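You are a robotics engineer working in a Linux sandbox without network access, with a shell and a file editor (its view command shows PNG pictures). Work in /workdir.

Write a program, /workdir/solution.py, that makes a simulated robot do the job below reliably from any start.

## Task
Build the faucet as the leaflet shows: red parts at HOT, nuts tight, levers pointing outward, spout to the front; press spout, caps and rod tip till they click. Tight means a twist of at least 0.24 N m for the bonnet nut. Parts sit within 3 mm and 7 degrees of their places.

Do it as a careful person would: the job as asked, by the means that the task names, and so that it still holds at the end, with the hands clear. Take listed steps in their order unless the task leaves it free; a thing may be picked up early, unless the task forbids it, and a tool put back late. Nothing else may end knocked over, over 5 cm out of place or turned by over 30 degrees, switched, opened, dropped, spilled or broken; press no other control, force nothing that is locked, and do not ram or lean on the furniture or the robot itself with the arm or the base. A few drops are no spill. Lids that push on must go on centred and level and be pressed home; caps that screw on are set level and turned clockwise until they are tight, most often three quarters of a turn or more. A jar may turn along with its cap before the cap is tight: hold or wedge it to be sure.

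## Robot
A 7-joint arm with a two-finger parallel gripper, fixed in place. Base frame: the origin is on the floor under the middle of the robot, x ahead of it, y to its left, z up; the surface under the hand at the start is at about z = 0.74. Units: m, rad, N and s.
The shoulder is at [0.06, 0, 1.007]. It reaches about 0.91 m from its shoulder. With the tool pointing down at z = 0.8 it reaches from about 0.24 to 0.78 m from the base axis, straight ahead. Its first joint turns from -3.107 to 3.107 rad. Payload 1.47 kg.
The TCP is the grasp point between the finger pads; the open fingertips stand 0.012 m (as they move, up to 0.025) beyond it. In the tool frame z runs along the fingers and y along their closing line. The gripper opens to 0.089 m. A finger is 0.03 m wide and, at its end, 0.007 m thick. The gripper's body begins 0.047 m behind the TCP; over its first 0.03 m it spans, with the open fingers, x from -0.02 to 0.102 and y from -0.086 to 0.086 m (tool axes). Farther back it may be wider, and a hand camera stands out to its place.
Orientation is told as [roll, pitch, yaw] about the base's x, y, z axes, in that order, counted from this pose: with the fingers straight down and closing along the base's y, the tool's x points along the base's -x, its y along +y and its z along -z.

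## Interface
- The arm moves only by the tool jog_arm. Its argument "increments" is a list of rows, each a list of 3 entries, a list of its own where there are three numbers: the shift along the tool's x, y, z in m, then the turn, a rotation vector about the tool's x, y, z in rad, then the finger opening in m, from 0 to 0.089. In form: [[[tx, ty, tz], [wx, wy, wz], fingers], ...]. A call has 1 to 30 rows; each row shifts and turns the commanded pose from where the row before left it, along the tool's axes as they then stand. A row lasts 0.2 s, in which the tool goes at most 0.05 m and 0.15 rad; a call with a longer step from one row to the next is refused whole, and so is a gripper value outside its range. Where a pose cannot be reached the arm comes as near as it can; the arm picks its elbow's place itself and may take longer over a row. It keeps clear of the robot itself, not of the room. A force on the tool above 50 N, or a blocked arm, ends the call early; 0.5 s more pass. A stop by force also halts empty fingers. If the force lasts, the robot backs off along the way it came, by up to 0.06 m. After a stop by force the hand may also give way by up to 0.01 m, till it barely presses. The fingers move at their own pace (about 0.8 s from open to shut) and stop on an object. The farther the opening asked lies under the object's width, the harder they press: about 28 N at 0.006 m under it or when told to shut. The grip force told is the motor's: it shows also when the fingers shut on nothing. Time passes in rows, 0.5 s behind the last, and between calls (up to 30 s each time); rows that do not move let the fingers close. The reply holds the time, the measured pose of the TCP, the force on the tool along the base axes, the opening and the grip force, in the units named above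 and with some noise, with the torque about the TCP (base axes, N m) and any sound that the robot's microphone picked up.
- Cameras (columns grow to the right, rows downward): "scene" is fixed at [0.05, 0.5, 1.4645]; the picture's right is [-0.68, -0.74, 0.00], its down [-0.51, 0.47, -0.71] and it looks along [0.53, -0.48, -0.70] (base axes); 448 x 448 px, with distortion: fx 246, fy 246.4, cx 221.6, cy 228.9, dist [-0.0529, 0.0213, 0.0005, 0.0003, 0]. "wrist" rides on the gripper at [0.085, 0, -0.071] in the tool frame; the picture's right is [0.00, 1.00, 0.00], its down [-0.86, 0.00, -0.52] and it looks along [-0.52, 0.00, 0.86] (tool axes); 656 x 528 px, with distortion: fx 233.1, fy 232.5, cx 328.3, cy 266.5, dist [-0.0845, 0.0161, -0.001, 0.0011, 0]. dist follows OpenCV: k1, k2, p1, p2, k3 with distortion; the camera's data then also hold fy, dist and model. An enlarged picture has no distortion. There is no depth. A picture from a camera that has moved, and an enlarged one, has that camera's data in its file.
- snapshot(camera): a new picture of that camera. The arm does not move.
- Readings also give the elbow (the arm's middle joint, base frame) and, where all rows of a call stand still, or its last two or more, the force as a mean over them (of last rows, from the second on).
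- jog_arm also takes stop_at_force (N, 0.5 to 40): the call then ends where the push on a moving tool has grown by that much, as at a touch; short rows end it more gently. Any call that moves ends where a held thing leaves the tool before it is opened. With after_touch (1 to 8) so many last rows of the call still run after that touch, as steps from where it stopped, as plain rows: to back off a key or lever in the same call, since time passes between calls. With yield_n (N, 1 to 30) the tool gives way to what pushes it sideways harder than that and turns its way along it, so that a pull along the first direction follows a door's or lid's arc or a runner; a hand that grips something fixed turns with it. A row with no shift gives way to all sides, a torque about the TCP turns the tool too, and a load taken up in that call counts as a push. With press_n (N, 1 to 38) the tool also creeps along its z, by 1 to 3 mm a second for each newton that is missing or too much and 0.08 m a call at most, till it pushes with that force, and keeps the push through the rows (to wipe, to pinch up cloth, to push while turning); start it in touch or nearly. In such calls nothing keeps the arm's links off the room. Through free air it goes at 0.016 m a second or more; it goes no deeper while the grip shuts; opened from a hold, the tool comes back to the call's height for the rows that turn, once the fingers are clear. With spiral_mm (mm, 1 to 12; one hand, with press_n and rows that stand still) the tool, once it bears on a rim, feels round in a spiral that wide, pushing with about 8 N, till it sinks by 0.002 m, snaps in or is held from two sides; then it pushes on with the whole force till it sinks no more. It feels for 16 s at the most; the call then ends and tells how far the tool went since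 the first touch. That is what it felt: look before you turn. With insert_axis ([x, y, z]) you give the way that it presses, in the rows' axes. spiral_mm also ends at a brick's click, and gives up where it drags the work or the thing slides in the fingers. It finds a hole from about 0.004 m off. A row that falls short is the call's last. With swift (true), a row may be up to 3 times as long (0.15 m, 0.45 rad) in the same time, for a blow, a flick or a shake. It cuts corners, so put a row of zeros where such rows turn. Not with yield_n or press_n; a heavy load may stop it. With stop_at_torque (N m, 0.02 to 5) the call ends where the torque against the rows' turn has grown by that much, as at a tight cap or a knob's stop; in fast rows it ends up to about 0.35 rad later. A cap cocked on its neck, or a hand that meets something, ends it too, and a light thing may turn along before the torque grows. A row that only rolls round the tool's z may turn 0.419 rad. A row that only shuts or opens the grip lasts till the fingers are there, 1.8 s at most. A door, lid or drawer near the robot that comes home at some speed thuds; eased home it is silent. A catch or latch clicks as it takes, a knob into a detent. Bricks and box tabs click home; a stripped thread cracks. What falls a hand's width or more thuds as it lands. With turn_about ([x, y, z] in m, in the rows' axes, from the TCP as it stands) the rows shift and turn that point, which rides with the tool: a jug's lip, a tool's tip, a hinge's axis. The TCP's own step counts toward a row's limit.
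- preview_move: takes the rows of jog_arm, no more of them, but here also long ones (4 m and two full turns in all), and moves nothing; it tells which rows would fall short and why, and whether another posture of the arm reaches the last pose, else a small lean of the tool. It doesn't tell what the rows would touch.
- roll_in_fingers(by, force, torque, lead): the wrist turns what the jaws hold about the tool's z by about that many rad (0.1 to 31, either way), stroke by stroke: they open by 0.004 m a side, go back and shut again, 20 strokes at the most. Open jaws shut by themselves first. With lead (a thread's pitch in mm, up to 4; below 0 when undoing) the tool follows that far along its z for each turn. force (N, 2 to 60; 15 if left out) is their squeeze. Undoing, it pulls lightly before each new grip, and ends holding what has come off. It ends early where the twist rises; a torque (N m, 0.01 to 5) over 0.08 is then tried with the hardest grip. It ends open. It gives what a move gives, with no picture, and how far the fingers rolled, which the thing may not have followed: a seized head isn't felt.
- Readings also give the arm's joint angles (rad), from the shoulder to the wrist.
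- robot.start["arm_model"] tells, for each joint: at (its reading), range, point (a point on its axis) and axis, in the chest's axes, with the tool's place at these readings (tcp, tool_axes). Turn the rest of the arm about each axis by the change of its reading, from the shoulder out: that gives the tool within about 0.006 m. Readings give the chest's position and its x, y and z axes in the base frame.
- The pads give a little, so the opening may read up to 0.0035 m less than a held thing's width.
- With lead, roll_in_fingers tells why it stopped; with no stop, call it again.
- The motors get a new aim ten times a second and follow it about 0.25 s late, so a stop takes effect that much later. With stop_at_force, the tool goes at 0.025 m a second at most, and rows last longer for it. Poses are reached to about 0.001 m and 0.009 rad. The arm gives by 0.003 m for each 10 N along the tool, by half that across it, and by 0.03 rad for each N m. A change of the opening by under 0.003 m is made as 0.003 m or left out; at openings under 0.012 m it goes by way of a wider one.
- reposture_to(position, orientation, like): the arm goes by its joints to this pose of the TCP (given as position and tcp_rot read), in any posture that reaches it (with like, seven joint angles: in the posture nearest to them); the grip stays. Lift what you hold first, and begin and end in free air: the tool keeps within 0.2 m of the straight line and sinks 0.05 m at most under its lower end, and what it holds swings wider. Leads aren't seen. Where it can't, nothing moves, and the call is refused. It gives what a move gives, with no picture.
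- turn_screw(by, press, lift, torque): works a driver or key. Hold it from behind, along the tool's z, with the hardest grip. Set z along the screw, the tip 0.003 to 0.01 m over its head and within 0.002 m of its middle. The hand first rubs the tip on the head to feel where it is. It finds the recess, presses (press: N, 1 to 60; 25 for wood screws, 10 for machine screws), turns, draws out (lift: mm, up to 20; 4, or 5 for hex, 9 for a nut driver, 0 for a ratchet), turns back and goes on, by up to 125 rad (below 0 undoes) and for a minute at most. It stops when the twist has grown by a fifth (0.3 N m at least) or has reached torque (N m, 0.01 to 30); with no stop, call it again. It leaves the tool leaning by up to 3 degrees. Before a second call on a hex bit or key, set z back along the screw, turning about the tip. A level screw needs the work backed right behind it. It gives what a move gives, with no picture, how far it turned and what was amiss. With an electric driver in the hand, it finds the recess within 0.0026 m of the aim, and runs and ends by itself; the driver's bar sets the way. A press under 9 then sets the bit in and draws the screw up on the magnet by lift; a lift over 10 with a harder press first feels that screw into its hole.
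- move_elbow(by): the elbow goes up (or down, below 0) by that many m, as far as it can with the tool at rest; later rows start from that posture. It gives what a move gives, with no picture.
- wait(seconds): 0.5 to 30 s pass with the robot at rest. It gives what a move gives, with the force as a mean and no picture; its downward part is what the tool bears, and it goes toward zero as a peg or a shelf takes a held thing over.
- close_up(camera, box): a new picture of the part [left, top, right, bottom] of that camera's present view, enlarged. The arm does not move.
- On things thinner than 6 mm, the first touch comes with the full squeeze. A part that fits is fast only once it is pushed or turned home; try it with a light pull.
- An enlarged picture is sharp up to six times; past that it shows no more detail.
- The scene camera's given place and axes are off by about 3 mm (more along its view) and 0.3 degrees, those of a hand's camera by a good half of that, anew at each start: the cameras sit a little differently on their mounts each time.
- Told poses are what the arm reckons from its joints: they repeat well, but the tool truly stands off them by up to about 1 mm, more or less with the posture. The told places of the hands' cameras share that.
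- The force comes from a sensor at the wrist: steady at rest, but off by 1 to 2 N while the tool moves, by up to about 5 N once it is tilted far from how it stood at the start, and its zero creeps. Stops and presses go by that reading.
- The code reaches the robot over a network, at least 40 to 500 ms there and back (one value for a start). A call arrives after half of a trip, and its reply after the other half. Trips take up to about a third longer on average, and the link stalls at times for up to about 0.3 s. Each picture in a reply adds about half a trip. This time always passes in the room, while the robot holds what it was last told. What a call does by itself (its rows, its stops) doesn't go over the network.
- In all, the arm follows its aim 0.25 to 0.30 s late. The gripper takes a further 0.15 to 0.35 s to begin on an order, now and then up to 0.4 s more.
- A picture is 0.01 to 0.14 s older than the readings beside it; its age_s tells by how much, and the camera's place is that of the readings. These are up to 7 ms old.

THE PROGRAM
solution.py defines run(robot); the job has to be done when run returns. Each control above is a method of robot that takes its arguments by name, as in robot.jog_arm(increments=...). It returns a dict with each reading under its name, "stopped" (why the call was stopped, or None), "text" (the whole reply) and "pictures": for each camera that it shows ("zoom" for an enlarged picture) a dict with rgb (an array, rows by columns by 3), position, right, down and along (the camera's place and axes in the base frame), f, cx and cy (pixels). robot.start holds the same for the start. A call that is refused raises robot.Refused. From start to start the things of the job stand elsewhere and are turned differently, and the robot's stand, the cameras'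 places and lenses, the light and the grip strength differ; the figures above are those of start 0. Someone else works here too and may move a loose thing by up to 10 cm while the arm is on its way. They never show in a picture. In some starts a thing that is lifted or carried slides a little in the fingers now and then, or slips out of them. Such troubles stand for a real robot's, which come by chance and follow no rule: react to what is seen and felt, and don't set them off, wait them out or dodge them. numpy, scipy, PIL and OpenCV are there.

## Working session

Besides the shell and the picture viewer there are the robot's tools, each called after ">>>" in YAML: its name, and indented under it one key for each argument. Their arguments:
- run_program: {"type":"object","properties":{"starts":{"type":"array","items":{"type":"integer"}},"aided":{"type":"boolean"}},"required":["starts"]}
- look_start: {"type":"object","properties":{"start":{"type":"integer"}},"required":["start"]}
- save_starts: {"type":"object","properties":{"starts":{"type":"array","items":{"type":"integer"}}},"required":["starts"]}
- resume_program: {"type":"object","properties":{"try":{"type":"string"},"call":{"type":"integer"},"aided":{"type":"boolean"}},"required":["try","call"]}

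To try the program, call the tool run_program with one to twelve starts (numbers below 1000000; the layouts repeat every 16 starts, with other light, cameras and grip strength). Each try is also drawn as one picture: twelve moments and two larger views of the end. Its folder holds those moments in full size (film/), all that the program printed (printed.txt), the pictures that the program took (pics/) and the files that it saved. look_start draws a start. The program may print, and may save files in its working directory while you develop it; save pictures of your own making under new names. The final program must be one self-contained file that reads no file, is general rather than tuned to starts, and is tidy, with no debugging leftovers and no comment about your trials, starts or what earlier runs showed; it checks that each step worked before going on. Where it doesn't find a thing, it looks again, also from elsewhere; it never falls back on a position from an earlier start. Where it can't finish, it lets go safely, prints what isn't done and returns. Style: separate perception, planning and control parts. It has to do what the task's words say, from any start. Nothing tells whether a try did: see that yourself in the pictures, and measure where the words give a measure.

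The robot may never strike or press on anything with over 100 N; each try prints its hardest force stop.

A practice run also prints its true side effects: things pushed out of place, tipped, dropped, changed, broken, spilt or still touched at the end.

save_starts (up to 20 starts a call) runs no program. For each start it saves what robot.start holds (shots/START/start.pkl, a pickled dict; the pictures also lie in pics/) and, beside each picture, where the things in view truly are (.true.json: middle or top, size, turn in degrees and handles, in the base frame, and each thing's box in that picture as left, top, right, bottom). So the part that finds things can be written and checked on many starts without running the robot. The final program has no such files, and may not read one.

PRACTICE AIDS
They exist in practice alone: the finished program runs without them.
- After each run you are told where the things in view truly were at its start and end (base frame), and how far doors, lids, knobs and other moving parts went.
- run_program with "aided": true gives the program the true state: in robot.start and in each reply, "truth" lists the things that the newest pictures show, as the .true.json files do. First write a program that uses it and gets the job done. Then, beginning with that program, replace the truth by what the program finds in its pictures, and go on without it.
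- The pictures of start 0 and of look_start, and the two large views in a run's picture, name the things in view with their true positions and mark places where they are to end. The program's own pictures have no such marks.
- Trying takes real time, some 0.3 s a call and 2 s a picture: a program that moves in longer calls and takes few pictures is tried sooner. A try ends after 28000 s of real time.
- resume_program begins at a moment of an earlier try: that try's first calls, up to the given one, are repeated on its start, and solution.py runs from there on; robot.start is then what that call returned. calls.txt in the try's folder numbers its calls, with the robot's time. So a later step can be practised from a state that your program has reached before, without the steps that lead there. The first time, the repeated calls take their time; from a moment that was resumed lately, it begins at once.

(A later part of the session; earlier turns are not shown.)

```bash
cd /workdir; cat src/a_geometry.py src/a_models.py
```

```text
"""Assembles a three-hole faucet in the order of its leaflet.

The file has five parts: geometry and part models, perception, planning, control, and the job itself.
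"""
import itertools
from dataclasses import dataclass
from functools import cache, cached_property

import cv2
import numpy as np
from scipy.optimize import least_squares
from scipy.spatial import cKDTree
from scipy.spatial.transform import Rotation

# ======================================================================================================
# Geometry and part models
# ======================================================================================================

MM = 1e-3
DEG = np.pi / 180
X, Y, Z = np.eye(3)


def unit(v):
    return v / (np.linalg.norm(v, axis=-1, keepdims=True) + 1e-12)


def wrap(angle, period=2 * np.pi):
    return (angle + period / 2) % period - period / 2


def turn(rotation_vector):
    return Rotation.from_rotvec(rotation_vector).as_matrix()


def turn_vector(matrix):
    return Rotation.from_matrix(matrix).as_rotvec()


def swing(a, b):
    """Rotation vector of the shortest turn from direction a to direction b."""
    axis = np.cross(a, b)
    if np.linalg.norm(axis) < 1e-9:
        axis = np.cross(a, X if abs(a[0]) < 0.9 else Y) * 1e-9
    return unit(axis / np.linalg.norm(axis)) * np.arctan2(np.linalg.norm(axis), np.dot(a, b))


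class Pose:
    """A rigid transform, or a stack of them."""

    def __init__(self, t=(0, 0, 0), R=None):
        self.t = np.array(t, float)
        self.R = np.eye(3) if R is None else np.array(R, float)

    def __matmul__(self, other):
        return Pose(self(other.t), self.R @ other.R)

    def __call__(self, points):
        return np.asarray(points) @ self.R.T + self.t

    def __getitem__(self, index):
        return Pose(self.t[index], self.R[index])

    def inverse(self):
        return Pose(-self.R.T @ self.t, self.R.T)

    def shifted(self, by):
        return Pose(self.t + by, self.R)

    def turned(self, rotation_vector, about=None):
        about, R = self.t if about is None else about, turn(rotation_vector)
        return Pose(about + R @ (self.t - about), R @ self.R)

    @property
    def axis(self):
        return self.R[..., 2]

    @property
    def tilt(self):
        return np.arccos(np.clip(self.R[2, 2], -1, 1))

    @property
    def yaw(self):
        level = turn(swing(self.axis, Z)) @ self.R
        return np.arctan2(level[1, 0], level[0, 0])


def upright(t, yaw=0.0):
    return Pose(t, turn(Z * yaw))


def lathe(profile, sides=40):
    """Rings of a solid of revolution; the (radius, height) profile in mm has the solid on its left."""
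    r, z = np.array(profile, float).T[:, :, None] * MM
    a = (np.arange(sides) + 0.5) * 2 * np.pi / sides
    return np.stack([r * np.cos(a), r * np.sin(a), z + 0 * a], -1)


def square(profile):
    """Like lathe, for a square section; the profile gives half widths."""
    return lathe([(w * np.sqrt(2), z) for w, z in profile], 4)


def box(x, y, z):
    """Rings of a box with the given extents in mm."""
    low, high = np.array([x, y, z], float).T * MM
    return (low + high) / 2 + square([(0, -1), (1, -1), (1, 1), (0, 1)]) / MM * (high - low) / 2


def tube(path, sides=32):
    """Rings of a tube with a closed far end, along a path of (x, z, radius) in mm."""
    steps = unit(np.diff(np.array(path, float)[:, :2], axis=0))
    headings = np.arctan2(*np.vstack([steps[:1], steps[1:] + steps[:-1], steps[-1:]]).T)
    rings = [Pose([x * MM, 0, z * MM], turn(Y * heading))(lathe([(r, 0)], sides)[0])
             for (x, z, r), heading in zip(path, headings)]
    return np.array([*rings, np.tile(rings[-1].mean(0), (sides, 1))])


class Mesh:
    """A quad mesh joined from stacks of rings; folds sharper than `sharp` show as lines in a picture."""

    def __init__(self, *stacks, sharp=30 * DEG):
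        self.stacks = stacks
        vertices, quads, edges, sides = [], [], [], []
        for rings in stacks:
            corner = sum(map(len, vertices)) + np.arange(rings[..., 0].size).reshape(rings.shape[:2])
            face = sum(map(len, quads)) + np.arange(corner[1:].size).reshape(corner[1:].shape)
            after = np.roll(corner, -1, 1)
            vertices.append(rings.reshape(-1, 3))
            quads.append(np.stack([corner[:-1], after[:-1], after[1:], corner[1:]], -1).reshape(-1, 4))
            edges += [np.stack([corner[1:-1], after[1:-1]], -1), np.stack([corner[:-1], corner[1:]], -1)]
            sides += [np.stack([face[:-1], face[1:]], -1), np.stack([np.roll(face, 1, 1), face], -1)]
            if np.allclose(rings[0], rings[-1]):
                edges.append(np.stack([corner[0], after[0]], -1))
                sides.append(np.stack([face[-1], face[0]], -1))
        self.vertices = np.vstack(vertices)
        self.quads = q = self.vertices[np.vstack(quads)]
        self.edges = self.vertices[np.vstack([e.reshape(-1, 2) for e in edges])]
        self.sides = np.vstack([s.reshape(-1, 2) for s in sides])
        self.normals = unit(np.cross(q[:, 2] - q[:, 0], q[:, 3] - q[:, 1]) / MM ** 2)
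        self.sharp = self.normals[self.sides].prod(1).sum(-1) < np.cos(sharp)
        low, high = self.vertices.min(0), self.vertices.max(0)
        self.centre = (low + high) / 2
        self.radius = np.linalg.norm(self.vertices - self.centre, axis=1).max()

    def faces_toward(self, eye):
        return ((eye - self.quads.mean(1)) * self.normals).sum(-1) > 0

    def hides(self, eye, points):
        """Which points lie behind this mesh as seen from the eye."""
        front = self.faces_toward(eye)
        corners, normals, rays = self.quads[front] - eye, self.normals[front], points - eye
        walls = np.cross(corners, np.roll(corners, -1, 1))
        behind = rays @ normals.T < (corners[:, 0] * normals).sum(-1) - 0.15 * MM
        for k in range(4):
            behind &= rays @ walls[:, k].T <= 0
        return behind.any(1)

    def outline(self, eye, count):
        """Points on the folds and contours that the eye sees, and the lines' directions there."""
        front = self.faces_toward(eye)[self.sides]
        edges = self.edges[front.any(1) & (self.sharp | ~front.all(1))]
        steps = edges[:, 1] - edges[:, 0]
        lengths = np.linalg.norm(np.cross(steps, unit(edges[:, 0] - eye)), axis=1) + 1e-12
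        ends = np.cumsum(lengths)
        marks = (np.arange(count) + 0.5) * ends[-1] / count
        k = np.searchsorted(ends, marks)
        points = edges[k, 1] - steps[k] * ((ends[k] - marks) / lengths[k])[:, None]
        seen = ~self.hides(eye, points)
        return points[seen], unit(steps[k])[seen]

    @cached_property
    def surface(self):
        """Points spread over the surface."""
        points, spacing = [], 3 * MM
        for a, b, c, d in self.quads:
            u, v = (np.linspace(0, 1, 2 + int(np.linalg.norm(side) / spacing))[:, None] for side in (c - d, d - a))
            near, far = a + u * (b - a), d + u * (c - d)
            points.append((near + v[:, None] * (far - near)).reshape(-1, 3))
        points = np.vstack(points)
        return points[np.unique(np.round(points / spacing), axis=0, return_index=True)[1]]


# Parts stand on z = 0 with their axis along z; a lever's handle and the spout's nose point along x.
RING = Mesh(lathe([(20, 0), (25.5, 0), (25.5, 10), (19.9, 10), (19.2, 9.3), (19.2, 0.7), (20, 0)]))
CARTRIDGE = Mesh(lathe([(0, 0), (8.8, 0), (8.8, 26), (5.9, 26), (5.9, 51), (5.1, 51.8), (0, 51.8)], 32),
                 square([(3.7, 51.8), (3.7, 67.4), (0, 67.4)]),
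                 lathe([(2, 67.4), (2, 72), (1.1, 73), (0, 73)], 16),
                 box((-12.7, 12.7), (-3.3, 3.3), (17.8, 21.8)))
NUT = Mesh(lathe([(15, 0), (17.85, 0), (17.85, 17.7), (7.3, 17.7), (6.6, 16.9), (6.6, 14), (15, 14), (15, 0)]))
BELL = Mesh(lathe([(19.5, 0), (22.5, 0), (22.5, 22), (21.6, 28), (13.8, 40.2), (11, 45), (6.7, 45), (6.7, 38),
                   (19.5, 22), (19.5, 0)]), sharp=50 * DEG)
LEVER = Mesh(lathe([(6.2, 0), (11, 0), (11, 16), (6.2, 16)]), square([(6.3, 16), (4.2, 16), (4.2, 0), (6.3, 0)]),
             Pose([0, 0, 7.8 * MM], turn(Y * np.pi / 2))(
                 lathe([(4.2, 10), (6.4, 50.6), (6.4, 58), (3.9, 62), (0, 62)], 24)), sharp=60 * DEG)
CAP = Mesh(lathe([(0, 0), (9, 0), (9, 10.2), (5.4, 12), (0, 13)]), sharp=40 * DEG)
ROD = Mesh(lathe([(0, 0), (4, 0), (4, 84), (2, 84), (2, 88.4), (1.3, 89.3), (0, 89.3)], 24))
TIP = Mesh(lathe([(0, 0), (8, 0), (8, 13.1), (4.8, 15), (0, 16)]), sharp=40 * DEG)
SPOUT = Mesh(lathe([(0, 30), (9.5, 30), (9.5, 1.3), (10.8, 0), (22.5, 0), (22.5, 5.2), (16, 14.2), (14.9, 28),
                    (13.9, 52)]),
             tube([(0, 52, 13.8), (0.4, 60, 13.7), (2.9, 67.1, 13.7), (7.4, 73.6, 13.6), (13.5, 80, 13.3),
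                   (21.1, 85.7, 12.8), (29.9, 90.2, 12.3), (39.7, 92.9, 11.9), (50, 93.5, 11.6), (60.5, 91.6, 11.4),
                   (70.6, 87, 11.2), (80, 79.2, 11.1), (88.2, 68.1, 10.9)], 24), sharp=60 * DEG)


def circle(radius, height):
    return lathe([(radius, height)], 10)[0]


def line(start, end):
    return np.linspace(start, end, 8) * MM


@dataclass(eq=False)
class Kind:
    """A kind of part: how many there are, how it looks, and where the fingers may hold it. Sizes are in mm."""
    name: str
    count: int
    mesh: Mesh
    colour: str
    marks: np.ndarray  # points that show this colour
    width: float = 0  # between the fingers
    band: tuple = (0, 0)  # the heights between which the fingers hold it
    sides: int = 0  # from how many sides it looks alike; 0 for a round part
    holder: "Kind" = None  # what it stands in or on at first


PEG = Kind("peg", 1, Mesh(lathe([(0, 0), (8.5, 0), (8.5, 20), (0, 20)])), "wood", circle(4, 18))
WIDE_CUP = Kind("wide cup", 2, Mesh(lathe([(9.3, 0), (15, 0), (15, 10), (9.3, 10), (9.3, 0)])), "wood", circle(12, 10))
TALL_CUP = Kind("tall cup", 1, Mesh(lathe([(4.5, 0), (11, 0), (11, 23), (4.5, 23), (4.5, 0)])), "wood", circle(8, 23))
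KINDS = {kind.name: kind for kind in (
    Kind("nut", 2, NUT, "brass", circle(12, 17), 35.7, (3, 17.7)),
    Kind("red cartridge", 1, CARTRIDGE, "red", line((0, 0, 16), (0, 0, 44)), 7.4, (53.5, 67), 2, WIDE_CUP),
    Kind("blue cartridge", 1, CARTRIDGE, "blue", line((0, 0, 16), (0, 0, 44)), 7.4, (53.5, 67), 2, WIDE_CUP),
    Kind("red cap", 1, CAP, "red", circle(4, 8), 18, (2, 10.2)),
    Kind("blue cap", 1, CAP, "blue", circle(4, 8), 18, (2, 10.2)),
    Kind("ring", 3, RING, "black", circle(22.3, 9), 51, (2, 10)),
    Kind("lever", 2, LEVER, "brass", line((15, 0, 9), (57, 0, 9)), 23.6, (2.5, 16), 1),
    Kind("tip", 1, TIP, "brass", circle(4, 10), 16, (2, 13.1)),
    Kind("rod", 1, ROD, "chrome", line((0, 0, 5), (0, 0, 88)), 8, (62, 84), holder=TALL_CUP),
    Kind("spout", 1, SPOUT, "chrome", SPOUT.stacks[1][1:-1].mean(1), 28.8, (35, 52), 1, PEG),
    Kind("bell", 2, BELL, "dark", circle(3, 45), 45, (6, 22)))}

# The deck's frame lies on the mat under the spout's stub, with x to the rear.
SLAB = Mesh(box((-52, 52), (-145, 145), (0, 20)))
FLANGE = [(0, 20), (18.5, 20), (18.5, 22.7), (17.3, 24)]
VALVE = Mesh(lathe(FLANGE + [(14, 24), (14, 46), (10.5, 46), (9.5, 44.9), (9.5, 24), (0, 24)]))
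STUB = Mesh(lathe(FLANGE + [(9, 24), (9, 54.5), (7.5, 56), (0, 56)]))
GUIDE = Mesh(lathe([(0, 20), (8, 20), (8, 42), (5.6, 42), (4.6, 40.8), (4.6, 24), (0, 24)]))
FITTINGS = {"left": (VALVE, Pose([0, 102 * MM, 0])), "right": (VALVE, Pose([0, -102 * MM, 0])),
            "stub": (STUB, Pose()), "guide": (GUIDE, Pose([37 * MM, 0, 0]))}
DECK = Mesh(*SLAB.stacks, *(pose(rings) for mesh, pose in FITTINGS.values() for rings in mesh.stacks))
SLAB_TOP = 20 * MM
TABLE_HEIGHT = 0.74
MAT_THICKNESS = 9 * MM

WIDEST = 0.089


def fingertips(opening):
    """How far the fingertips stand beyond the TCP: the fingers swing on links 55 mm long."""
    return np.sqrt(0.055 ** 2 - (opening / 2 - 0.009) ** 2) - 0.030


def hand_boxes(opening):
    """The hand as boxes (x, y and z extents in mm) in the tool frame; fingers first."""
    gap, tip = opening / 2 / MM, fingertips(opening) / MM
    finger = [((-15, 15), (gap, gap + 7), (tip - 18, tip)), ((-15, 15), (gap, gap + 14), (tip - 40, tip - 16)),
              ((-15, 15), (gap + 3, gap + 27), (tip - 56, tip - 32)), ((-15, 15), (gap, gap + 42), (-85, tip - 52))]
    return np.array(finger + [(x, (-y[1], -y[0]), z) for x, y, z in finger] + [
        ((-21, 21), (-55, 55), (-80, -47)), ((-38, 38), (-58, 58), (-160, -80)), ((-62, -20), (-22, 22), (-140, -85)),
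        ((66, 102), (-16, 16), (-92, -47)), ((20, 80), (-10, 10), (-135, -75)), ((-50, 50), (-50, 50), (-205, -160)),
        ((-110, 110), (-110, 110), (-290, -205))])
```

```bash
cd /workdir; cat src/b_vision.py src/c_perception.py
```

```text
# ======================================================================================================
# Perception: pictures and model fitting
# ======================================================================================================

def told_pose(picture):
    axes = np.transpose([picture["right"], picture["down"], picture["along"]])
    return Pose(picture["position"], Rotation.from_matrix(axes).as_matrix())


class View:
    """An undistorted picture with the pose of its camera and the meshes that may block the sight."""

    def __init__(self, rgb, f, centre, camera, blockers=()):
        self.rgb, self.f, self.centre, self.camera, self.blockers = rgb, f, np.array(centre), camera, list(blockers)
        self.size, self.copies = np.array(rgb.shape[1::-1]), {}
        tone = cv2.GaussianBlur(np.sqrt(rgb.astype(np.float32) / 255 + 0.02), (0, 0), 1.0)
        self.gradients = [cv2.Sobel(tone, -1, *order, ksize=3) / 8 for order in ((1, 0), (0, 1))]
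        grain = np.percentile(np.linalg.norm(self.gradients[0], axis=-1), 25)
        self.faint = 0.003 + 2 * min(grain, 0.002)

    @classmethod
    def of(cls, picture, camera=None, blockers=()):
        rgb, f, cx, cy = (picture[key] for key in ("rgb", "f", "cx", "cy"))
        if picture.get("dist") is not None:
            lens = [np.array([[f, 0, cx], [0, fy, cy], [0, 0, 1]]) for fy in (picture.get("fy", f), f)]
            rgb = cv2.undistort(rgb, lens[0], np.array(picture["dist"], float), None, lens[1])
        return cls(rgb, f, (cx, cy), camera or told_pose(picture), blockers)

    def coarse(self, point, pixel):
        """The same view with pixels of the given size at a point."""
        factor = max(round(2 * pixel / self.pixel_size(point)) / 2, 1)
        if factor not in self.copies:
            rgb = cv2.resize(self.rgb, None, fx=1 / factor, fy=1 / factor, interpolation=cv2.INTER_AREA)
            centre = (self.centre + 0.5) / factor - 0.5
            self.copies[factor] = View(rgb, self.f / factor, centre, self.camera, self.blockers)
        return self.copies[factor]

    def colours(self, points):
        """The picture's colours at a grid of points; black outside of it."""
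        return cv2.remap(self.rgb, self.project(points).astype(np.float32), None, cv2.INTER_LINEAR)

    def project(self, points):
        local = (points - self.camera.t) @ self.camera.R
        return self.centre + self.f * local[..., :2] / np.maximum(local[..., 2:], 1e-3)

    def on_level(self, pixels, height):
        """Where the rays through the pixels meet a level plane."""
        flat = (np.asarray(pixels, float) - self.centre) / self.f
        rays = np.concatenate([flat, np.ones_like(flat[..., :1])], -1) @ self.camera.R.T
        return self.camera.t + rays * (height - self.camera.t[2]) / np.minimum(rays[..., 2:], -1e-3)

    def pixel_size(self, point):
        return (point - self.camera.t) @ self.camera.axis / self.f

    def shows(self, points, margin=3):
        pixels = self.project(points)
        return ((pixels > margin) & (pixels < self.size - 1 - margin)).all(-1)

    def unblocked(self, points, margin=3):
        free = self.shows(points, margin)
        for mesh, pose in self.blockers:
            back = pose.inverse()
            free[free] = ~mesh.hides(back(self.camera.t), back(points[free]))
        return free

    def outline(self, mesh, pose, count, margin=3):
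        """The visible outline: its points in the mesh's frame, their pixels and the normals in the picture."""
        points, directions = mesh.outline(pose.inverse()(self.camera.t), count)
        free = self.unblocked(pose(points), margin)
        points, directions = points[free], directions[free]
        pixels = self.project(pose(points))
        along = unit(self.project(pose(points + 0.1 * MM * directions)) - pixels)
        return points, pixels, along[:, ::-1] * [-1, 1]

    def edge_strength(self, pixels, normals):
        """How strongly the picture shows an edge across the normals, at pixels of shape (points, samples, 2)."""
        along = normals[:, None, ::-1] * [1, -1]
        gx, gy = (sum(cv2.remap(g, (pixels + k * along).astype(np.float32), None, cv2.INTER_LINEAR)
                      for k in (-2, 0, 2)) / 3 for g in self.gradients)
        nx, ny = normals.T[:, :, None, None]
        return np.maximum(np.linalg.norm(gx * nx + gy * ny, axis=-1) - np.linalg.norm(gy * nx - gx * ny, axis=-1), 0)

    def edges_near(self, pixels, normals, reach):
        """Offsets along the normals, and weights, of the three clearest edges within reach of each pixel."""
        offsets = np.arange(-reach - 1, reach + 1.5)
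        g = self.edge_strength(pixels[:, None] + offsets[:, None] * normals[:, None], normals)
        before, here, after = g[:, :-2], g[:, 1:-1], g[:, 2:]
        peaks = here * ((here >= before) & (here > after) & (here > self.faint / 2))
        exact = offsets[1:-1] + np.clip((before - after) / 2 / np.minimum(before - 2 * here + after, -1e-9), -1, 1)
        best = np.argsort(-peaks, axis=1)[:, :3]
        peaks = np.take_along_axis(peaks, best, 1)
        return np.take_along_axis(exact, best, 1), peaks / (peaks + self.faint)

    @cached_property
    def evidence(self):
        """For each of twelve directions, how clearly an edge with that normal passes near each pixel."""
        (gx, gy), layers = self.gradients, []
        for angle in np.arange(12) * np.pi / 12:
            c, s = np.float32([np.cos(angle), np.sin(angle)])
            edge = np.linalg.norm(gx * c + gy * s, axis=-1) - 1.5 * np.linalg.norm(gy * c - gx * s, axis=-1)
            edge = np.maximum(edge - self.faint / 2, 0)
            edge = cv2.GaussianBlur(edge / (edge + 2 * self.faint), (0, 0), 0.8)
            layers.append(edge - 0.6 * cv2.blur(edge, (17, 17)))
        return np.pad(np.array(layers)[:, 1:-1, 1:-1], ((0, 0), (1, 1), (1, 1)))

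    def match(self, mesh, pose, shifts, count=90):
        """How well the outline lies on edges, for each of the shifts of the pose."""
        points, _, normals = self.outline(mesh, pose, count, margin=-self.size.max())
        if len(points) < count / 4:
            return np.zeros(len(shifts))
        layers = np.round(np.arctan2(normals[:, 1], normals[:, 0]) * 12 / np.pi).astype(int) % 12
        pixels = np.clip(np.round(self.project(pose(points) + shifts[:, None])).astype(int), 0, self.size - 1)
        return self.evidence[layers, pixels[..., 1], pixels[..., 0]].mean(1)


def disc(radius, step):
    """Level shifts that fill a disc."""
    steps = np.arange(-int(radius / step), int(radius / step) + 1) * step
    shifts = np.array([(x, y, 0) for x in steps for y in steps])
    return shifts[np.linalg.norm(shifts, axis=1) <= radius]


def search(views, mesh, poses, shifts):
    """Slides each pose over the shifts. Returns each one's best place with its score, the best first."""
    found = []
    for pose in poses:
        scores = np.mean([view.match(mesh, pose, shifts) for view in views], 0)
        found.append((scores.max(), pose.shifted(shifts[scores.argmax()])))
    return sorted(found, key=lambda item: -item[0])


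@dataclass
class Trace:
    """Outline points of a model paired with the edges found beside them in one view."""
    view: View
    points: np.ndarray
    pixels: np.ndarray
    normals: np.ndarray
    offsets: np.ndarray
    weights: np.ndarray

    def misses(self, pixels, tolerance):
        """Distance in pixels from each point to its likeliest edge, and the weight that pair deserves."""
        gaps = ((pixels - self.pixels) * self.normals).sum(-1)[:, None] - self.offsets
        weights = self.weights * np.exp(-0.5 * (gaps / tolerance) ** 2)
        rows, best = np.arange(len(gaps)), weights.argmax(1)
        return gaps[rows, best], weights[rows, best]


def trace(view, mesh, pose, reach, count=500):
    points, pixels, normals = view.outline(mesh, pose, count)
    if len(points) < 10:
        return None
    return Trace(view, points, pixels, normals, *view.edges_near(pixels, normals, reach))


def refine(views, mesh, pose, spread, frame=np.eye(3), reaches=(10, 5, 3), expected=None):
    """Fits a pose to the edges in the views. `spread` tells how far it may shift along and turn about the
    axes of `frame` from the expected pose. Returns the pose and the share of the outline that was found."""
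    expected = expected or pose
    pivot, prior = mesh.centre, np.diag(1 / np.maximum(spread, 1e-7) ** 2)
    traces = []
    for reach in reaches:
        traces = [t for t in (trace(view, mesh, pose, reach) for view in views) if t]
        for tolerance in np.geomspace(reach * 0.7, max(reach * 0.25, 0.8), 5):
            off = np.r_[(pose(pivot) - expected(pivot)) @ frame, turn_vector(pose.R @ expected.R.T) @ frame]
            normal, pull = prior.copy(), prior @ off
            for t in traces:
                world, camera = pose(t.points), t.view.camera
                pixels = t.view.project(world)
                gaps, weights = t.misses(pixels, tolerance)
                slant = ((pixels - t.view.centre) * t.normals).sum(-1)
                push = np.c_[t.view.f * t.normals, -slant] @ camera.R.T / ((world - camera.t) @ camera.axis)[:, None]
                jacobian = np.c_[push @ frame, np.cross(world - pose(pivot), push) @ frame]
                weights = weights * 0.25 / tolerance ** 2
                normal += jacobian.T @ (jacobian * weights[:, None])
                pull += jacobian.T @ (gaps * weights)
            step = -np.linalg.solve(normal, pull)
            pose = pose.turned(frame @ step[3:], pose(pivot)).shifted(frame @ step[:3])
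    found = [t.misses(t.view.project(pose(t.points)), 1.5)[1] for t in traces]
    return pose, float(np.concatenate(found).mean()) if found else 0.0


# ======================================================================================================
# Perception: the mat, the deck and the loose parts
# ======================================================================================================

def grid(frame, xs, ys):
    """Points on a frame's level plane, with x running down the rows."""
    x, y = np.meshgrid(xs, ys, indexing="ij")
    return frame(np.stack([x, y, 0 * x], -1))


def tints(rgb):
    """The log ratios of red and of blue to green, and the brightness."""
    r, g, b = np.moveaxis(np.log(rgb.astype(np.float32) + 6), -1, 0)
    return np.stack([r - g, b - g, rgb.max(-1) / 255], -1)


def largest_blob(mask):
    count, labels, stats, _ = cv2.connectedComponentsWithStats(mask.astype(np.uint8))
    return labels == 1 + stats[1:, cv2.CC_STAT_AREA].argmax() if count > 1 else mask > 0


def opened(mask, size):
    return cv2.morphologyEx(mask.astype(np.uint8), cv2.MORPH_OPEN, np.ones((size, size))) > 0


def rectangle_around(points):
    """The frame and half sizes of the tightest level rectangle; its x runs across it, away from the robot."""
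    centre, sizes, angle = cv2.minAreaRect(points[:, :2].astype(np.float32))
    yaw = angle * DEG + np.pi / 2 * (sizes[0] > sizes[1])
    yaw = azimuth(centre) + wrap(yaw - azimuth(centre), np.pi)
    return upright([*centre, points[0, 2]], yaw), np.sort(sizes) / 2


@dataclass
class Mat:
    """The teal mat: its frame, its half sizes, and its own and the table's tints as the camera shows them."""
    frame: Pose
    half: np.ndarray
    tint: np.ndarray
    table_tint: np.ndarray = None

    def covers(self, points, margin=0.0):
        return (abs(self.frame.inverse()(points)[..., :2]) < self.half + margin).all(-1)

    def height_at(self, points):
        return self.frame.t[2] - MAT_THICKNESS * ~self.covers(points)

    def rest(self, mesh, pose):
        """The pose raised or lowered until the part just touches the mat or the table."""
        points = pose(mesh.surface)
        return pose.shifted(Z * (self.height_at(points) - points[:, 2]).max())

    def hover(self, mesh, pose):
        """How far a pose is from one in which the part could rest; a leaning part needs both mat and table."""
        points = pose(mesh.surface)
        gaps, covered = points[:, 2] - self.height_at(points), self.covers(points)
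        if 7 * DEG < pose.tilt < 60 * DEG:
            return max(abs(gaps[side].min(initial=MAT_THICKNESS)) for side in (covered, ~covered))
        return abs(gaps.min())

    def nearest_edge(self, point):
        """The outward direction at the mat's nearest edge, and how far beyond that edge a point lies."""
        local = self.frame.inverse()(point)[:2]
        k = np.argmax(abs(local) - self.half)
        return self.frame.R[:, k] * np.sign(local[k]), abs(local[k]) - self.half[k]

    def shown_by(self, rgb):
        red, blue, light = np.moveaxis(tints(rgb) - [*self.tint[:2], 0], -1, 0)
        return (abs(red) < 0.07) & (abs(blue) < 0.12) & (light > 0.15)


def find_mat(view, height):
    """The mat is the greenest large area in the picture. Returns None if there is none."""
    cell = 0.003
    points = grid(Pose([0, 0, height]), np.arange(-0.6, 1.2, cell), np.arange(-1.1, 1.1, cell))
    rgb = cv2.medianBlur(view.colours(points), 5)
    lit = tints(rgb)[rgb.max(-1) > 55]
    greenest = lit[np.argsort(lit[:, 0])[:int(0.15 / cell ** 2)]]
    mat = Mat(Pose(), np.zeros(2), np.median(greenest, 0))
    area = largest_blob(opened(mat.shown_by(rgb), 7))
    if area.sum() * cell ** 2 < 0.1:
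        return None
    return Mat(*rectangle_around(points[area]), np.median(tints(rgb[area]), 0))


def trim_mat(views, mat, deck):
    """The mat with its edges measured in close pictures; they run along those of the deck."""
    steps = np.arange(-0.35, 0.25, MM), np.arange(-0.55, 0.55, MM)
    points = grid(deck, *steps)
    colours = np.array([view.colours(points) for view in views])
    area = np.any([mat.shown_by(rgb) for rgb in colours], 0)
    shares = area.mean(1), area.mean(0)
    ends = np.array([step[share > share.max() / 3][[0, -1]] for step, share in zip(steps, shares)])
    mat = Mat(deck @ Pose([*ends.mean(1), 0]), np.diff(ends)[:, 0] / 2 + MM, mat.tint)
    beside = colours[:, mat.covers(points, 0.03) & ~mat.covers(points, 0.01)]
    mat.table_tint = np.median(tints(beside[beside.any(-1)]), 0)
    return mat


def find_slab(view, mat):
    """The deck's rough pose: it is the one big thing on the mat. Returns None if there is none of its size."""
    points = grid(mat.frame.shifted(Z * 20 * MM), *(np.arange(0.02 - h, h - 0.02, 0.002) for h in mat.half))
    other = ~opened(mat.shown_by(cv2.medianBlur(view.colours(points), 3)), 5) & view.shows(points)
    other = largest_blob(opened(other, 35))
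    if other.any():
        frame, size = rectangle_around(points[other])
        if np.allclose(size, SLAB.vertices.max(0)[:2], atol=0.025):
            return frame.shifted(-Z * 20 * MM)
    return None


def fit_deck(view, rough):
    """Refines the deck's rough pose in a picture of all of it."""
    poses = [rough.turned(Z * angle) for angle in np.arange(-6, 6.1, 1.5) * DEG]
    pose = search([view.coarse(rough.t, 1.2 * MM)], DECK, poses, disc(0.035, 2 * MM))[0][1]
    return refine([view], DECK, pose, [0.01, 0.01, 0, 0, 0, 0.03], reaches=(8, 5, 3))


def red_side(view, deck):
    """Which valve the red label stands at, and which the blue. Returns None if the labels do not show."""
    redness = []
    for side in (1, -1):
        red, blue, _ = np.moveaxis(tints(view.colours(grid(
            deck.shifted(Z * SLAB_TOP), np.arange(-50, 50) * MM, side * np.arange(50, 140) * MM))), -1, 0)
        redness.append(opened((red > 0.6) & (blue > -0.25), 2).sum() - opened((red < -0.2) & (blue > 0.3), 2).sum())
    if redness[0] * redness[1] >= 0:
        return None
    return ("left", "right") if redness[0] > 0 else ("right", "left")


def calibrate(sightings, mount, deck, deck_height):
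    """Finds the camera's true mount and the deck's pose from sightings of the fittings: each holds the hand's
    pose, a point in the deck's frame and that point as the camera saw it."""
    def unpack(p):
        return mount @ Pose(p[:3], turn(p[3:6])), deck.shifted(p[6:9]).turned(Z * p[9])

    def misses(p):
        camera, frame = unpack(p)
        found = np.array([(hand @ camera).inverse()(frame(point)) for hand, point, _ in sightings])
        seen = np.array([seen for _, _, seen in sightings])
        return (found - seen * found[:, 2:] / seen[:, 2:])[:, :2].ravel()

    def residuals(p):
        return np.r_[misses(p) / (0.3 * MM), p[:3] / (2 * MM), p[3:6] / 0.005,
                     (deck.t[2] + p[8] - deck_height) / (0.3 * MM)]

    return unpack(least_squares(residuals, np.zeros(10), loss="soft_l1", x_scale=MM).x)


class Eye:
    """The hand's camera."""

    def __init__(self, robot, arm):
        self.robot, self.arm = robot, arm
        self.lens = robot.snapshot(camera="wrist")["pictures"]["wrist"]
        self.mount = arm.pose.inverse() @ told_pose(self.lens)

    def wide(self):
        return View.of(self.robot.snapshot(camera="wrist")["pictures"]["wrist"], self.arm.pose @ self.mount)

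    def look(self, point, radius, blockers=()):
        """An enlarged picture of a ball around a point."""
        camera, lens = self.arm.pose @ self.mount, self.lens
        local = camera.inverse()(point)
        slope = local[:2] / local[2]
        bent = slope * np.polyval([lens["dist"][1], lens["dist"][0], 1], slope @ slope)
        size = np.array(lens["rgb"].shape[1::-1])
        half = size / size[1] * np.clip(radius * lens["f"] / local[2], size[1] / 12, size[1] / 2 - 1)
        middle = np.clip(lens["f"] * bent + [lens["cx"], lens["cy"]], half, size - 1 - half)
        reply = self.robot.close_up(camera="wrist", box=[int(v) for v in (*(middle - half), *(middle + half))])
        hand = Mesh(*(box(*extents) for extents in hand_boxes(self.arm.width)[:9]))
        return View.of(reply["pictures"]["zoom"], camera, [(hand, self.arm.pose), *blockers])
```

```bash
cd /workdir; cat src/c_search.py src/d_planning.py
```

```text
@dataclass(eq=False)
class Part:
    kind: Kind
    pose: Pose
    score: float = 0.0
    seated: bool = False

    @property
    def centre(self):
        return self.pose(self.kind.mesh.centre)

    def overlaps(self, things):
        """Whether this part and one of the things would take up the same room."""
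        mine = self.pose(self.kind.mesh.surface)
        for mesh, pose in things:
            other = pose(mesh.surface)
            top = max(min(mine[:, 2].max(), other[:, 2].max()), mine[:, 2].min(), other[:, 2].min())
            a, b = (cKDTree(points[points[:, 2] <= top, :2]) for points in (mine, other))
            if max((a.query(b.data)[0] < 2.5 * MM).mean(), (b.query(a.data)[0] < 2.5 * MM).mean()) > 0.35:
                return True
        return False


def colour_masks(view, mat, things):
    """Where the picture shows each of the parts' colours, leaving out the known things."""
    here, around = (tints(cv2.medianBlur(view.rgb, size)) for size in (3, 101))
    red, blue, light = np.moveaxis(here - [*mat.tint[:2], 0], -1, 0)
    shade = light / np.maximum(around[..., 2], 0.01)
    odd = (np.linalg.norm((here - around)[..., :2], axis=-1) > 0.05) | (shade > 1.25) | (shade < 0.55)
    table = (np.linalg.norm((here - mat.table_tint)[..., :2], axis=-1) < 0.13) & (light > 0.6 * mat.table_tint[2])
    bare = (np.hypot(red, blue) < 0.05) & (abs(light / mat.tint[2] - 1) < 0.25)
    odd &= ~np.where(mat.covers(view.on_level(np.indices(view.size).T, mat.frame.t[2])), bare, table)
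    masks = {"red": (red > 0.5) & (blue > -0.3),
             "blue": (blue > 0.3) & (red < 0.05),
             "brass": odd & (blue < np.interp(light, [0.7, 0.95], [-0.45, 0.15])),
             "black": odd & (light < 0.75 * mat.tint[2]) & (blue > -0.03),
             "wood": odd & (red > 0.26) & (red < 0.55) & (blue > -0.45),
             "dark": shade < 0.75,
             "chrome": odd}
    free = np.ones(light.shape, np.uint8)
    for mesh, pose in [*things, *view.blockers]:
        for quad in np.clip(view.project(pose(mesh.quads)), -1e4, 1e4).astype(np.int32):
            cv2.fillConvexPoly(free, quad, 0)
    free = cv2.erode(free, np.ones((7, 7)))
    return {colour: np.pad(cv2.GaussianBlur(np.float32(mask * free), (0, 0), 3)[1:-1, 1:-1], 1)
            for colour, mask in masks.items()}


def attitudes(kind, toppled, turned=False):
    """Ways in which a part may rest on a level surface."""
    def headings(sides):
        return [upright([0, 0, 0], yaw) for yaw in np.arange(0, 2 * np.pi / sides - 1e-6, 15 * DEG)]

    poses = headings(kind.sides) if kind.sides else [Pose()]
    if turned:
        poses = headings(1)
    if kind.mesh is SPOUT:
        poses += [heading @ Pose(R=turn(X * side * 96 * DEG)) for heading in headings(1) for side in (1, -1)]
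    return [pose.shifted(-pose(kind.mesh.centre) * [1, 1, 0] - Z * pose(kind.mesh.vertices)[:, 2].min())
            for pose in poses]


def marked(view, mask, points):
    """How many of the points show in the picture, and how many of those lie in the mask."""
    pixels = np.clip(np.round(view.project(points)).astype(int), 0, view.size - 1)
    return np.array([view.shows(points).sum(-1), mask[pixels[..., 1], pixels[..., 0]].sum(-1)])


def proposals(views, masks, kind, mat, spots, toppled, count):
    """Rough poses at which the pictures show the part's colour."""
    spots = np.c_[spots[:, :2], mat.height_at(spots)]
    poses, seen = attitudes(kind, toppled), [view.shows(spots, -30) for view in views]
    tally = np.zeros((2, len(poses), len(spots)))
    for k, pose in enumerate(poses):
        for view, mask, inside in zip(views, masks, seen):
            tally[:, k, inside] += marked(view, mask[kind.colour], spots[inside, None] + pose(kind.marks))
    shares = tally[1] / (np.maximum(tally[0], len(kind.marks)) + 1)
    found = []
    while len(found) < count and shares.max() > 0.25:
        k, spot = np.unravel_index(shares.argmax(), shares.shape)
        found.append(poses[k].shifted(spots[spot]))
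        alike = [np.trace(pose.R.T @ poses[k].R) > 2.7 for pose in poses]
        shares[np.ix_(alike, np.linalg.norm(spots - spots[spot], axis=1) < 0.013)] = 0
    return found


def leanings(mesh, pose, pivot, mat):
    """The pose as it would rest, and the ways in which it could lean over the mat's edge there."""
    outward, beyond = mat.nearest_edge(pose(mesh.centre))
    tilts = np.array([0, 12, 17, 23, 31, 41] if abs(beyond) < min(mesh.radius, 0.03) + 8 * MM else [0]) * DEG
    return [mat.rest(mesh, pose.turned(np.cross(Z, outward) * tilt, pivot)) for tilt in tilts]


def find_parts(views, kind, mat, spots, things, toppled=False):
    """Candidates for parts of a kind at the spots, scored by outline and colour; the best first."""
    masks = [colour_masks(view, mat, things) for view in views]
    held = Mesh(*kind.mesh.stacks, *kind.holder.mesh.stacks) if kind.holder else kind.mesh
    matches, found = [], []
    for rough in proposals(views, masks, kind, mat, spots, toppled, 300 if kind.colour == "chrome" else 80):
        centre, mesh = rough(kind.marks.mean(0)), held if rough.tilt < 0.1 else kind.mesh
        off_middle = np.array([abs(view.project(centre) / view.size - 0.5).max() for view in views])
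        showing = np.flatnonzero(off_middle <= max(off_middle.min(), 0.45))
        coarse = [views[k].coarse(centre, 0.9 * MM) for k in showing]
        turns = np.array([-5, 0, 5] if kind.sides else [0]) * DEG
        poses = [pose for angle in turns for pose in leanings(mesh, rough.turned(Z * angle, centre), centre, mat)]
        for score, pose in search(coarse, mesh, poses, disc(0.009 + mesh.radius / 9, 1.1 * MM)):
            pose = mat.rest(mesh, pose)
            if mat.hover(mesh, pose) < 3.5 * MM:
                matches.append((score, pose, mesh, showing, coarse))
                break
    for _, pose, mesh, showing, coarse in sorted(matches, key=lambda match: -match[0])[:4 * kind.count + 10]:
        spread = [0.003, 0.003, 0.0005, 0.03, 0.03, 0.1]
        pose, score = refine([views[k] for k in showing], mesh, pose, spread, reaches=(8, 5, 3, 3))
        coloured = max(marked(views[k], masks[k][kind.colour], pose(kind.marks))[1] for k in showing)
        clear = np.mean([view.match(mesh, pose, np.zeros((1, 3)), 200) for view in coarse])
        found.append(Part(kind, pose, (score / 2 + clear) * min(0.7 + coloured / len(kind.marks), 1)))
    return sorted(found, key=lambda part: -part.score)


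def fit_on_post(views, kind, seat):
    """The pose of a part that is on its post but may have stopped short or askew, and its score."""
    tips = [Z * 0] + [turn(Z * a) @ X * tilt * DEG for tilt in (9, 18, 28) for a in np.arange(8) * np.pi / 4]
    turns = np.arange(0, 360 / kind.sides, 15) * DEG if kind.sides else [0]
    poses = [seat.turned(Z * angle).turned(tip, seat(kind.mesh.centre)) for tip in tips for angle in turns]
    shifts = (disc(4 * MM, 1 * MM)[:, None] + np.arange(-6, 32, 1.3)[:, None] * Z * MM).reshape(-1, 3)
    found = search([view.coarse(seat.t, 0.7 * MM) for view in views], kind.mesh, poses, shifts)
    return max((refine(views, kind.mesh, pose, [0.002, 0.002, 0.002, 0.08, 0.08, 0.1], reaches=(8, 5, 3))
                for _, pose in found[:4]), key=lambda fit: fit[1])


def fit_in_hand(view, mesh, hand, held):
    """The pose of a held part in the tool's frame, and its score. It may have slid between the pads."""
    spread = np.array([0.8 * MM, 0.5 * MM, 0.8 * MM, 0.01, 0.02, 0.02])
    pose, score = refine([view], mesh, hand @ held, spread, hand.R, reaches=(12, 6, 3))
    slides = disc(0.012, 0.6 * MM)[:, [0, 2, 1]] @ hand.R.T
    poses = [hand @ held.turned(Y * angle * DEG, Z * 0.015) for angle in np.arange(-24, 25, 3)]
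    for _, slid in search([view.coarse(pose(mesh.centre), 0.45 * MM)], mesh, poses, slides)[:3]:
        slid, slid_score = refine([view], mesh, slid, spread * [2, 1, 2, 1, 3, 1], hand.R, reaches=(8, 5, 3))
        if slid_score > score + 0.04:
            pose, score = slid, slid_score
    return hand.inverse() @ pose, score


def fit_resting(views, kind, guess, mat):
    """The precise pose of a loose part in close pictures, and the share of its outline that was found."""
    mesh, pivot = kind.mesh, guess(kind.marks.mean(0))
    level = guess.turned(swing(guess.axis, Z), pivot) if guess.tilt < 60 * DEG else guess
    turns = np.array([-8, -4, 0, 4, 8] if kind.sides or guess.tilt > 60 * DEG else [0]) * DEG
    poses = [pose for angle in turns for pose in leanings(mesh, level.turned(Z * angle, pivot), pivot, mat)]
    coarse, fits = [view.coarse(pivot, 0.55 * MM) for view in views], []
    for _, pose in search(coarse, mesh, [guess, *poses], disc(0.012, 0.7 * MM))[:5]:
        loose = 0.06 if pose.tilt > 5 * DEG or kind.sides == 1 else 0.02
        pose, score = refine(views, mesh, pose, [0.003, 0.003, 0.001, loose, loose, 0.1], reaches=(8, 5, 3))
        fits.append((score - max(mat.hover(mesh, pose) - 1.5 * MM, 0) / (30 * MM), pose))
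    return max(fits, key=lambda fit: fit[0])[::-1]


# ======================================================================================================
# Planning
# ======================================================================================================

SHOULDER = np.array([0.06, 0, 1.007])
DOWNWARD = np.diag([-1.0, 1, -1])


def azimuth(point):
    point = np.asarray(point)
    return np.arctan2(point[..., 1], point[..., 0] - SHOULDER[0])


def hand_pose(t, roll=0.0, lean=np.zeros(3)):
    """A tool pose: pointing down with its camera outward, then rolled about the vertical, then leaned."""
    return Pose(t, turn(lean) @ turn(Z * (azimuth(t) + np.pi + roll)) @ DOWNWARD)


def lean_of(hand):
    return swing(-Z, hand.axis)


def roll_of(hand):
    side = hand.R[..., 0]
    level = side + (hand.axis - Z) * side[..., 2:] / np.maximum(1 - hand.axis[..., 2:], 1e-6)
    return wrap(np.arctan2(level[..., 1], level[..., 0]) - azimuth(hand.t))


def between(start, goal, roll, step):
    """Poses from start to goal that keep the last joint off its stops, and the roll at their end."""
    lean, last_lean, last_roll = lean_of(start), lean_of(goal), roll_of(goal)
    if abs(wrap(last_roll - roll)) < 0.2:
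        last_roll = roll + wrap(last_roll - roll)
    for count in itertools.count(1 + int(np.linalg.norm(goal.t - start.t) / step)):
        poses = [hand_pose(start.t + u * (goal.t - start.t), roll + u * (last_roll - roll),
                           lean + u * (last_lean - lean)) for u in np.linspace(0, 1, count + 1)]
        if all(np.trace(a.R.T @ b.R) > 1 + 2 * np.cos(0.14) for a, b in zip(poses, poses[1:])):
            return poses[1:], last_roll


def within_reach(hand):
    """The wrist's centre lies on a circle around the tool's axis; the arm has to span the way to it."""
    x, y, z = np.einsum("...ji,...j->i...", hand.R, SHOULDER - hand.t)
    span = np.hypot(np.hypot(x, y) - 0.076, z + 0.2467)
    return (0.2 < span) & (span < 0.635) & (abs(roll_of(hand)) < 2.25) & (hand.axis[..., 2] < -0.33)


def strain(hand):
    """A cost for how awkward it is for the arm to get to a pose from above; infinite where it cannot."""
    roll, lean = abs(roll_of(hand)), np.arccos(np.clip(-hand.axis[..., 2], -1, 1))
    cost = 0.1 * roll + np.maximum(roll - 1.8, 0) + 0.5 * lean + 1.5 * np.maximum(lean - 0.5, 0)
    return np.where(within_reach(hand) & within_reach(hand.shifted(0.03 * (Z - hand.axis))), cost, np.inf)


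def box_points(boxes, shares):
    """Points of the boxes, at the given shares of their extents."""
    shares = np.array(list(itertools.product(shares, repeat=3)))
    return (boxes[:, None, :, 0] + shares * np.diff(boxes)[:, None, :, 0]).reshape(-1, 3)


def gaps_to_boxes(points, boxes):
    """How far each point stays outside each box."""
    return np.maximum(boxes[:, :, 0] - points[:, None], points[:, None] - boxes[:, :, 1]).max(-1)


class Obstacles:
    """What the hand has to keep clear of: the table, the mat, the deck, the leaflet's board, and things."""

    def __init__(self, mat, deck, things):
        self.things = things
        self.points = np.vstack([np.zeros((1, 3))] + [pose(mesh.surface) for mesh, pose in things])
        self.floor = mat.frame.t[2]
        (depth, length), slab = mat.half, SLAB.vertices.max(0)
        board = mat.frame @ Pose([depth, 0, -MAT_THICKNESS], turn(Y * 0.6))
        self.blocks = [(pose.inverse(), np.array(extents, float)) for pose, extents in (
            (mat.frame, [[(-2, 2), (-2, 2), (-1, -MAT_THICKNESS)], [(-depth, depth), (-length, length), (-1, 0)]]),
            (deck, [[(-slab[0], slab[0]), (-slab[1], slab[1]), (-1, SLAB_TOP)],
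                    [(-slab[0] - 0.012, slab[0] + 0.012), (-0.03, 0.03), (-1, 0.014)],
                    [(-0.03, 0.03), (-slab[1] - 0.012, slab[1] + 0.012), (-1, 0.014)]]),
            (board, [[(0, 0.2), (-0.34, 0.34), (0, 0.33)]]))]

    def clearance(self, hand, opening):
        """The hand's least distance to the blocks and to the things. Its body counts as 5 mm thicker."""
        boxes = hand_boxes(opening) * MM
        boxes[8:] += [-5 * MM, 5 * MM]
        samples, near = hand(box_points(boxes, (0, 0.5, 1))), hand.inverse()(self.points)
        near = near[(abs(near[:, :2]) < 0.12).all(1) & (near[:, 2] < 0.05)]
        return (min(gaps_to_boxes(back(samples), extents).min() for back, extents in self.blocks),
                gaps_to_boxes(near, boxes).min(initial=0.02))

    def top_along(self, start, goal, width):
        """The height of the tallest thing within a strip between two points."""
        way, points = (goal - start)[:2], self.points[:, :2] - start[:2]
        share = np.clip(points @ way / (way @ way + 1e-9), 0, 1)
        inside = np.linalg.norm(points - share[:, None] * way, axis=1) < width
        return self.points[inside, 2].max(initial=self.floor + 0.045)

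    def hide(self, eye, point, radius):
        """Whether a thing stands in the line of sight to a ball."""
        sight = unit(eye - point)
        rays = self.points - point
        return bool(((np.linalg.norm(np.cross(rays, sight), axis=1) < 7 * MM) & (rays @ sight > radius)).any())


def plan_view(obstacles, mount, opening, point, radius, distance, roll, slant):
    """A tool pose from which the camera sees a ball, as near to the wished one as room and reach allow."""
    outward = np.cross(unit((point - SHOULDER) * [1, 1, 0]), Z)
    options = itertools.product((0, 0.2, 0.4, 0.6), (1, 1.25, 1.5), (0, 0.4, -0.4, 0.8, -0.8, 1.3, -1.3))
    fallback = None
    for lean, farther, aside in sorted(options, key=lambda o: 2 * o[0] + 3 * o[1] + abs(o[2])):
        hand = hand_pose(point, roll + aside, outward * lean)
        hand = hand.shifted(hand.R @ (distance * farther * np.array([np.sin(slant), 0, -np.cos(slant)]) - mount.t))
        if within_reach(hand) and min(obstacles.clearance(hand, opening)) > 0.012:
            if not obstacles.hide(hand(mount.t), point, radius):
                return hand
            fallback = fallback or hand
    return fallback


@cache
def grips(kind):
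    """Ways to hold a part, as a stack of tool poses in the part's frame, and a cost for how poor each hold is.
    The fingers close across the part's axis; they may lean, and meet the axis off their middle."""
    (low, high), holds = kind.band, []
    for lean, aside, rise in itertools.product(np.array([0, 8, -8, 16, -16, 24, -24, 33, -33, 45, -45]) * DEG,
                                               (0, 6, -6, 10.5, -10.5), (0, 1.5, 3.5, 7, 12)):
        touching = min(high - low - rise, (15 - aside * np.sign(lean)) / (abs(np.sin(lean)) + 1e-9))
        if touching > 4.4:
            holds.append((0.04 * abs(aside) + 0.03 * rise + 0.15 * max(9 - touching, 0), lean, aside, 0, low + rise))
    for lean, depth in itertools.product(np.array([45, 56, 67, 78, 90, 96]) * DEG, (5, 8, 12)):
        holds += [(0.06 * (12 - depth), side * lean, 0, depth, (low + high) / 2 - shift)
                  for side in (1, -1) for shift in (0, (high - low) / 2)]
    costs, poses = [], []
    boxes = np.vstack([hand_boxes((kind.width + spare) * MM) for spare in (0, 14)]) * MM
    for cost, lean, aside, depth, height in holds:
        R = turn(Y * lean) @ DOWNWARD
        grip = Pose(Z * height * MM - R @ [aside * MM, 0, fingertips(kind.width * MM) - depth * MM], R)
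        for angle in np.arange(0, 360, 90 if kind.sides else 10) * DEG:
            pose = upright([0, 0, 0], angle) @ grip
            if kind.sides or angle == 0:
                clear = gaps_to_boxes(pose.inverse()(kind.mesh.surface), boxes).min() > -0.8 * MM
            if clear:
                costs.append(cost + 2.5 * min(abs(lean), 0.8))
                poses.append(pose)
    return Pose([pose.t for pose in poses], [pose.R for pose in poses]), np.array(costs)


def grip_costs(obstacles, kind, pose):
    """The strain of each grip on a part at a pose; infinite where the hand would be in the table."""
    hands = pose @ grips(kind)[0]
    corners = box_points(hand_boxes(kind.width * MM) * MM, (0, 1))
    lowest = (hands.R[:, 2] @ corners.T).min(1) + hands.t[:, 2]
    return np.where(lowest > obstacles.floor - MAT_THICKNESS, strain(hands), np.inf)


def room_for(obstacles, kind, hand, margin=1.1 * MM):
    """A cost for the lack of room, and the finger opening, for taking or leaving a part with the hand at a pose.
    Returns None if the hand does not fit in."""
    width, options = kind.width * MM, []
    if obstacles.clearance(hand, width - 3 * MM)[0] < margin:
        return None
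    for spare, cost in ((14 * MM, 0), (8 * MM, 0.35)):
        if min(obstacles.clearance(hand, width + spare)) > margin:
            room = min(obstacles.clearance(hand.shifted(-hand.axis * 6 * MM), width + spare))
            options.append((cost + 0.25 * max(6 - room / MM, 0), width + spare))
    return min(options, default=None)


def plan_seat(obstacles, kind, grip, seats):
    """Which of the seats suits a held part best, and the opening to let go with. None if none does."""
    plans = []
    for seat in seats:
        cost = strain(seat @ grip)
        room = np.isfinite(cost) and room_for(obstacles, kind, seat @ grip, margin=-1 * MM)
        if room:
            plans.append((cost + room[0], seat, room[1]))
    return min(plans, key=lambda plan: plan[0])[1:] if plans else None


@dataclass
class Transfer:
    """How to take a part, and the seats that it is taken for."""
    cost: float
    grip: Pose
    opening: float
    seats: list


def plan_transfer(obstacles, kind, pose, seats, shunned=(), limit=np.inf):
    """The best way to take a part so that it can be brought to one of the seats. Hand orientations near the
    shunned ones cost extra. Returns None if there is no way that costs less than the limit."""
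    if not seats:
        return None
    (stack, costs), best = grips(kind), None
    at_seats = np.array([grip_costs(obstacles, kind, seat) for seat in seats])
    costs = costs + grip_costs(obstacles, kind, pose) + at_seats.min(0)
    for hand in shunned:
        costs += ((pose.R @ stack.R) * hand.R).sum((1, 2)) > 1 + 2 * np.cos(25 * DEG)
    for k in np.argsort(costs):
        if costs[k] >= limit:
            break
        room = room_for(obstacles, kind, pose @ stack[k])
        if not room or costs[k] + room[0] >= limit:
            continue
        if any(room_for(obstacles, kind, seats[i] @ stack[k])
               for i in np.argsort(at_seats[:, k])[:8] if np.isfinite(at_seats[i, k])):
            best, limit = Transfer(costs[k] + room[0], stack[k], room[1], seats), costs[k] + room[0]
    return best


def plan_detour(obstacles, kind, pose, seats, rests):
    """The first transfer on a way to the seats that puts the part down at some of the rests, or None."""
    for _ in range(3):
        onward, limit = [], np.inf
        for rest in rests:
            transfer = plan_transfer(obstacles, kind, rest, seats, limit=limit)
            if transfer:
                onward, limit = [*onward, (transfer.cost, rest)], min(limit, transfer.cost + 0.5)
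        seats = [rest for cost, rest in onward if cost < limit]
        transfer = plan_transfer(obstacles, kind, pose, seats)
        if transfer:
            return transfer
        rests = [rest for rest in rests if rest not in seats]
    return None


def free_spot(obstacles, mat, deck):
    """The place on the mat with the most room around it, rather near the robot than far."""
    spots = grid(mat.frame, *(np.arange(0.03 - half, half - 0.03, 0.01) for half in mat.half)).reshape(-1, 3)
    taken = np.vstack([obstacles.points, deck(SLAB.surface)])
    room = np.minimum(cKDTree(taken[:, :2]).query(spots[:, :2])[0],
                      (mat.half - abs(mat.frame.inverse()(spots)[:, :2])).min(1))
    return spots[np.argmax(room - 0.3 * np.maximum(np.linalg.norm((spots - SHOULDER)[:, :2], axis=1) - 0.55, 0))]


def plan_way(obstacles, start, goal, opening, load=None):
    """Waypoints that go up, across above everything on the way, and down. `load` holds the points of a held
    part in the tool's frame. Near the end of the arm's reach the way up bends inward."""
    below = box_points(hand_boxes(opening) * MM, (0, 1))
    below = below if load is None else np.vstack([below, load])
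    hang = max(-(below @ hand.R[2]).min() for hand in (start, *between(start, goal, roll_of(start), 1)[0]))
    height = obstacles.top_along(start.t, goal.t, 0.2) + hang + 0.018
    ends = []
    for hand in (start, goal):
        top = hand.shifted(Z * max(height - hand.t[2], 0))
        for _ in range(8):
            if within_reach(hand_pose(top.t, 0, lean_of(top))):
                break
            top = top.shifted(unit((SHOULDER - top.t) * [1, 1, 0]) * 0.01)
        ends.append(top)
    return [*ends, goal]
```

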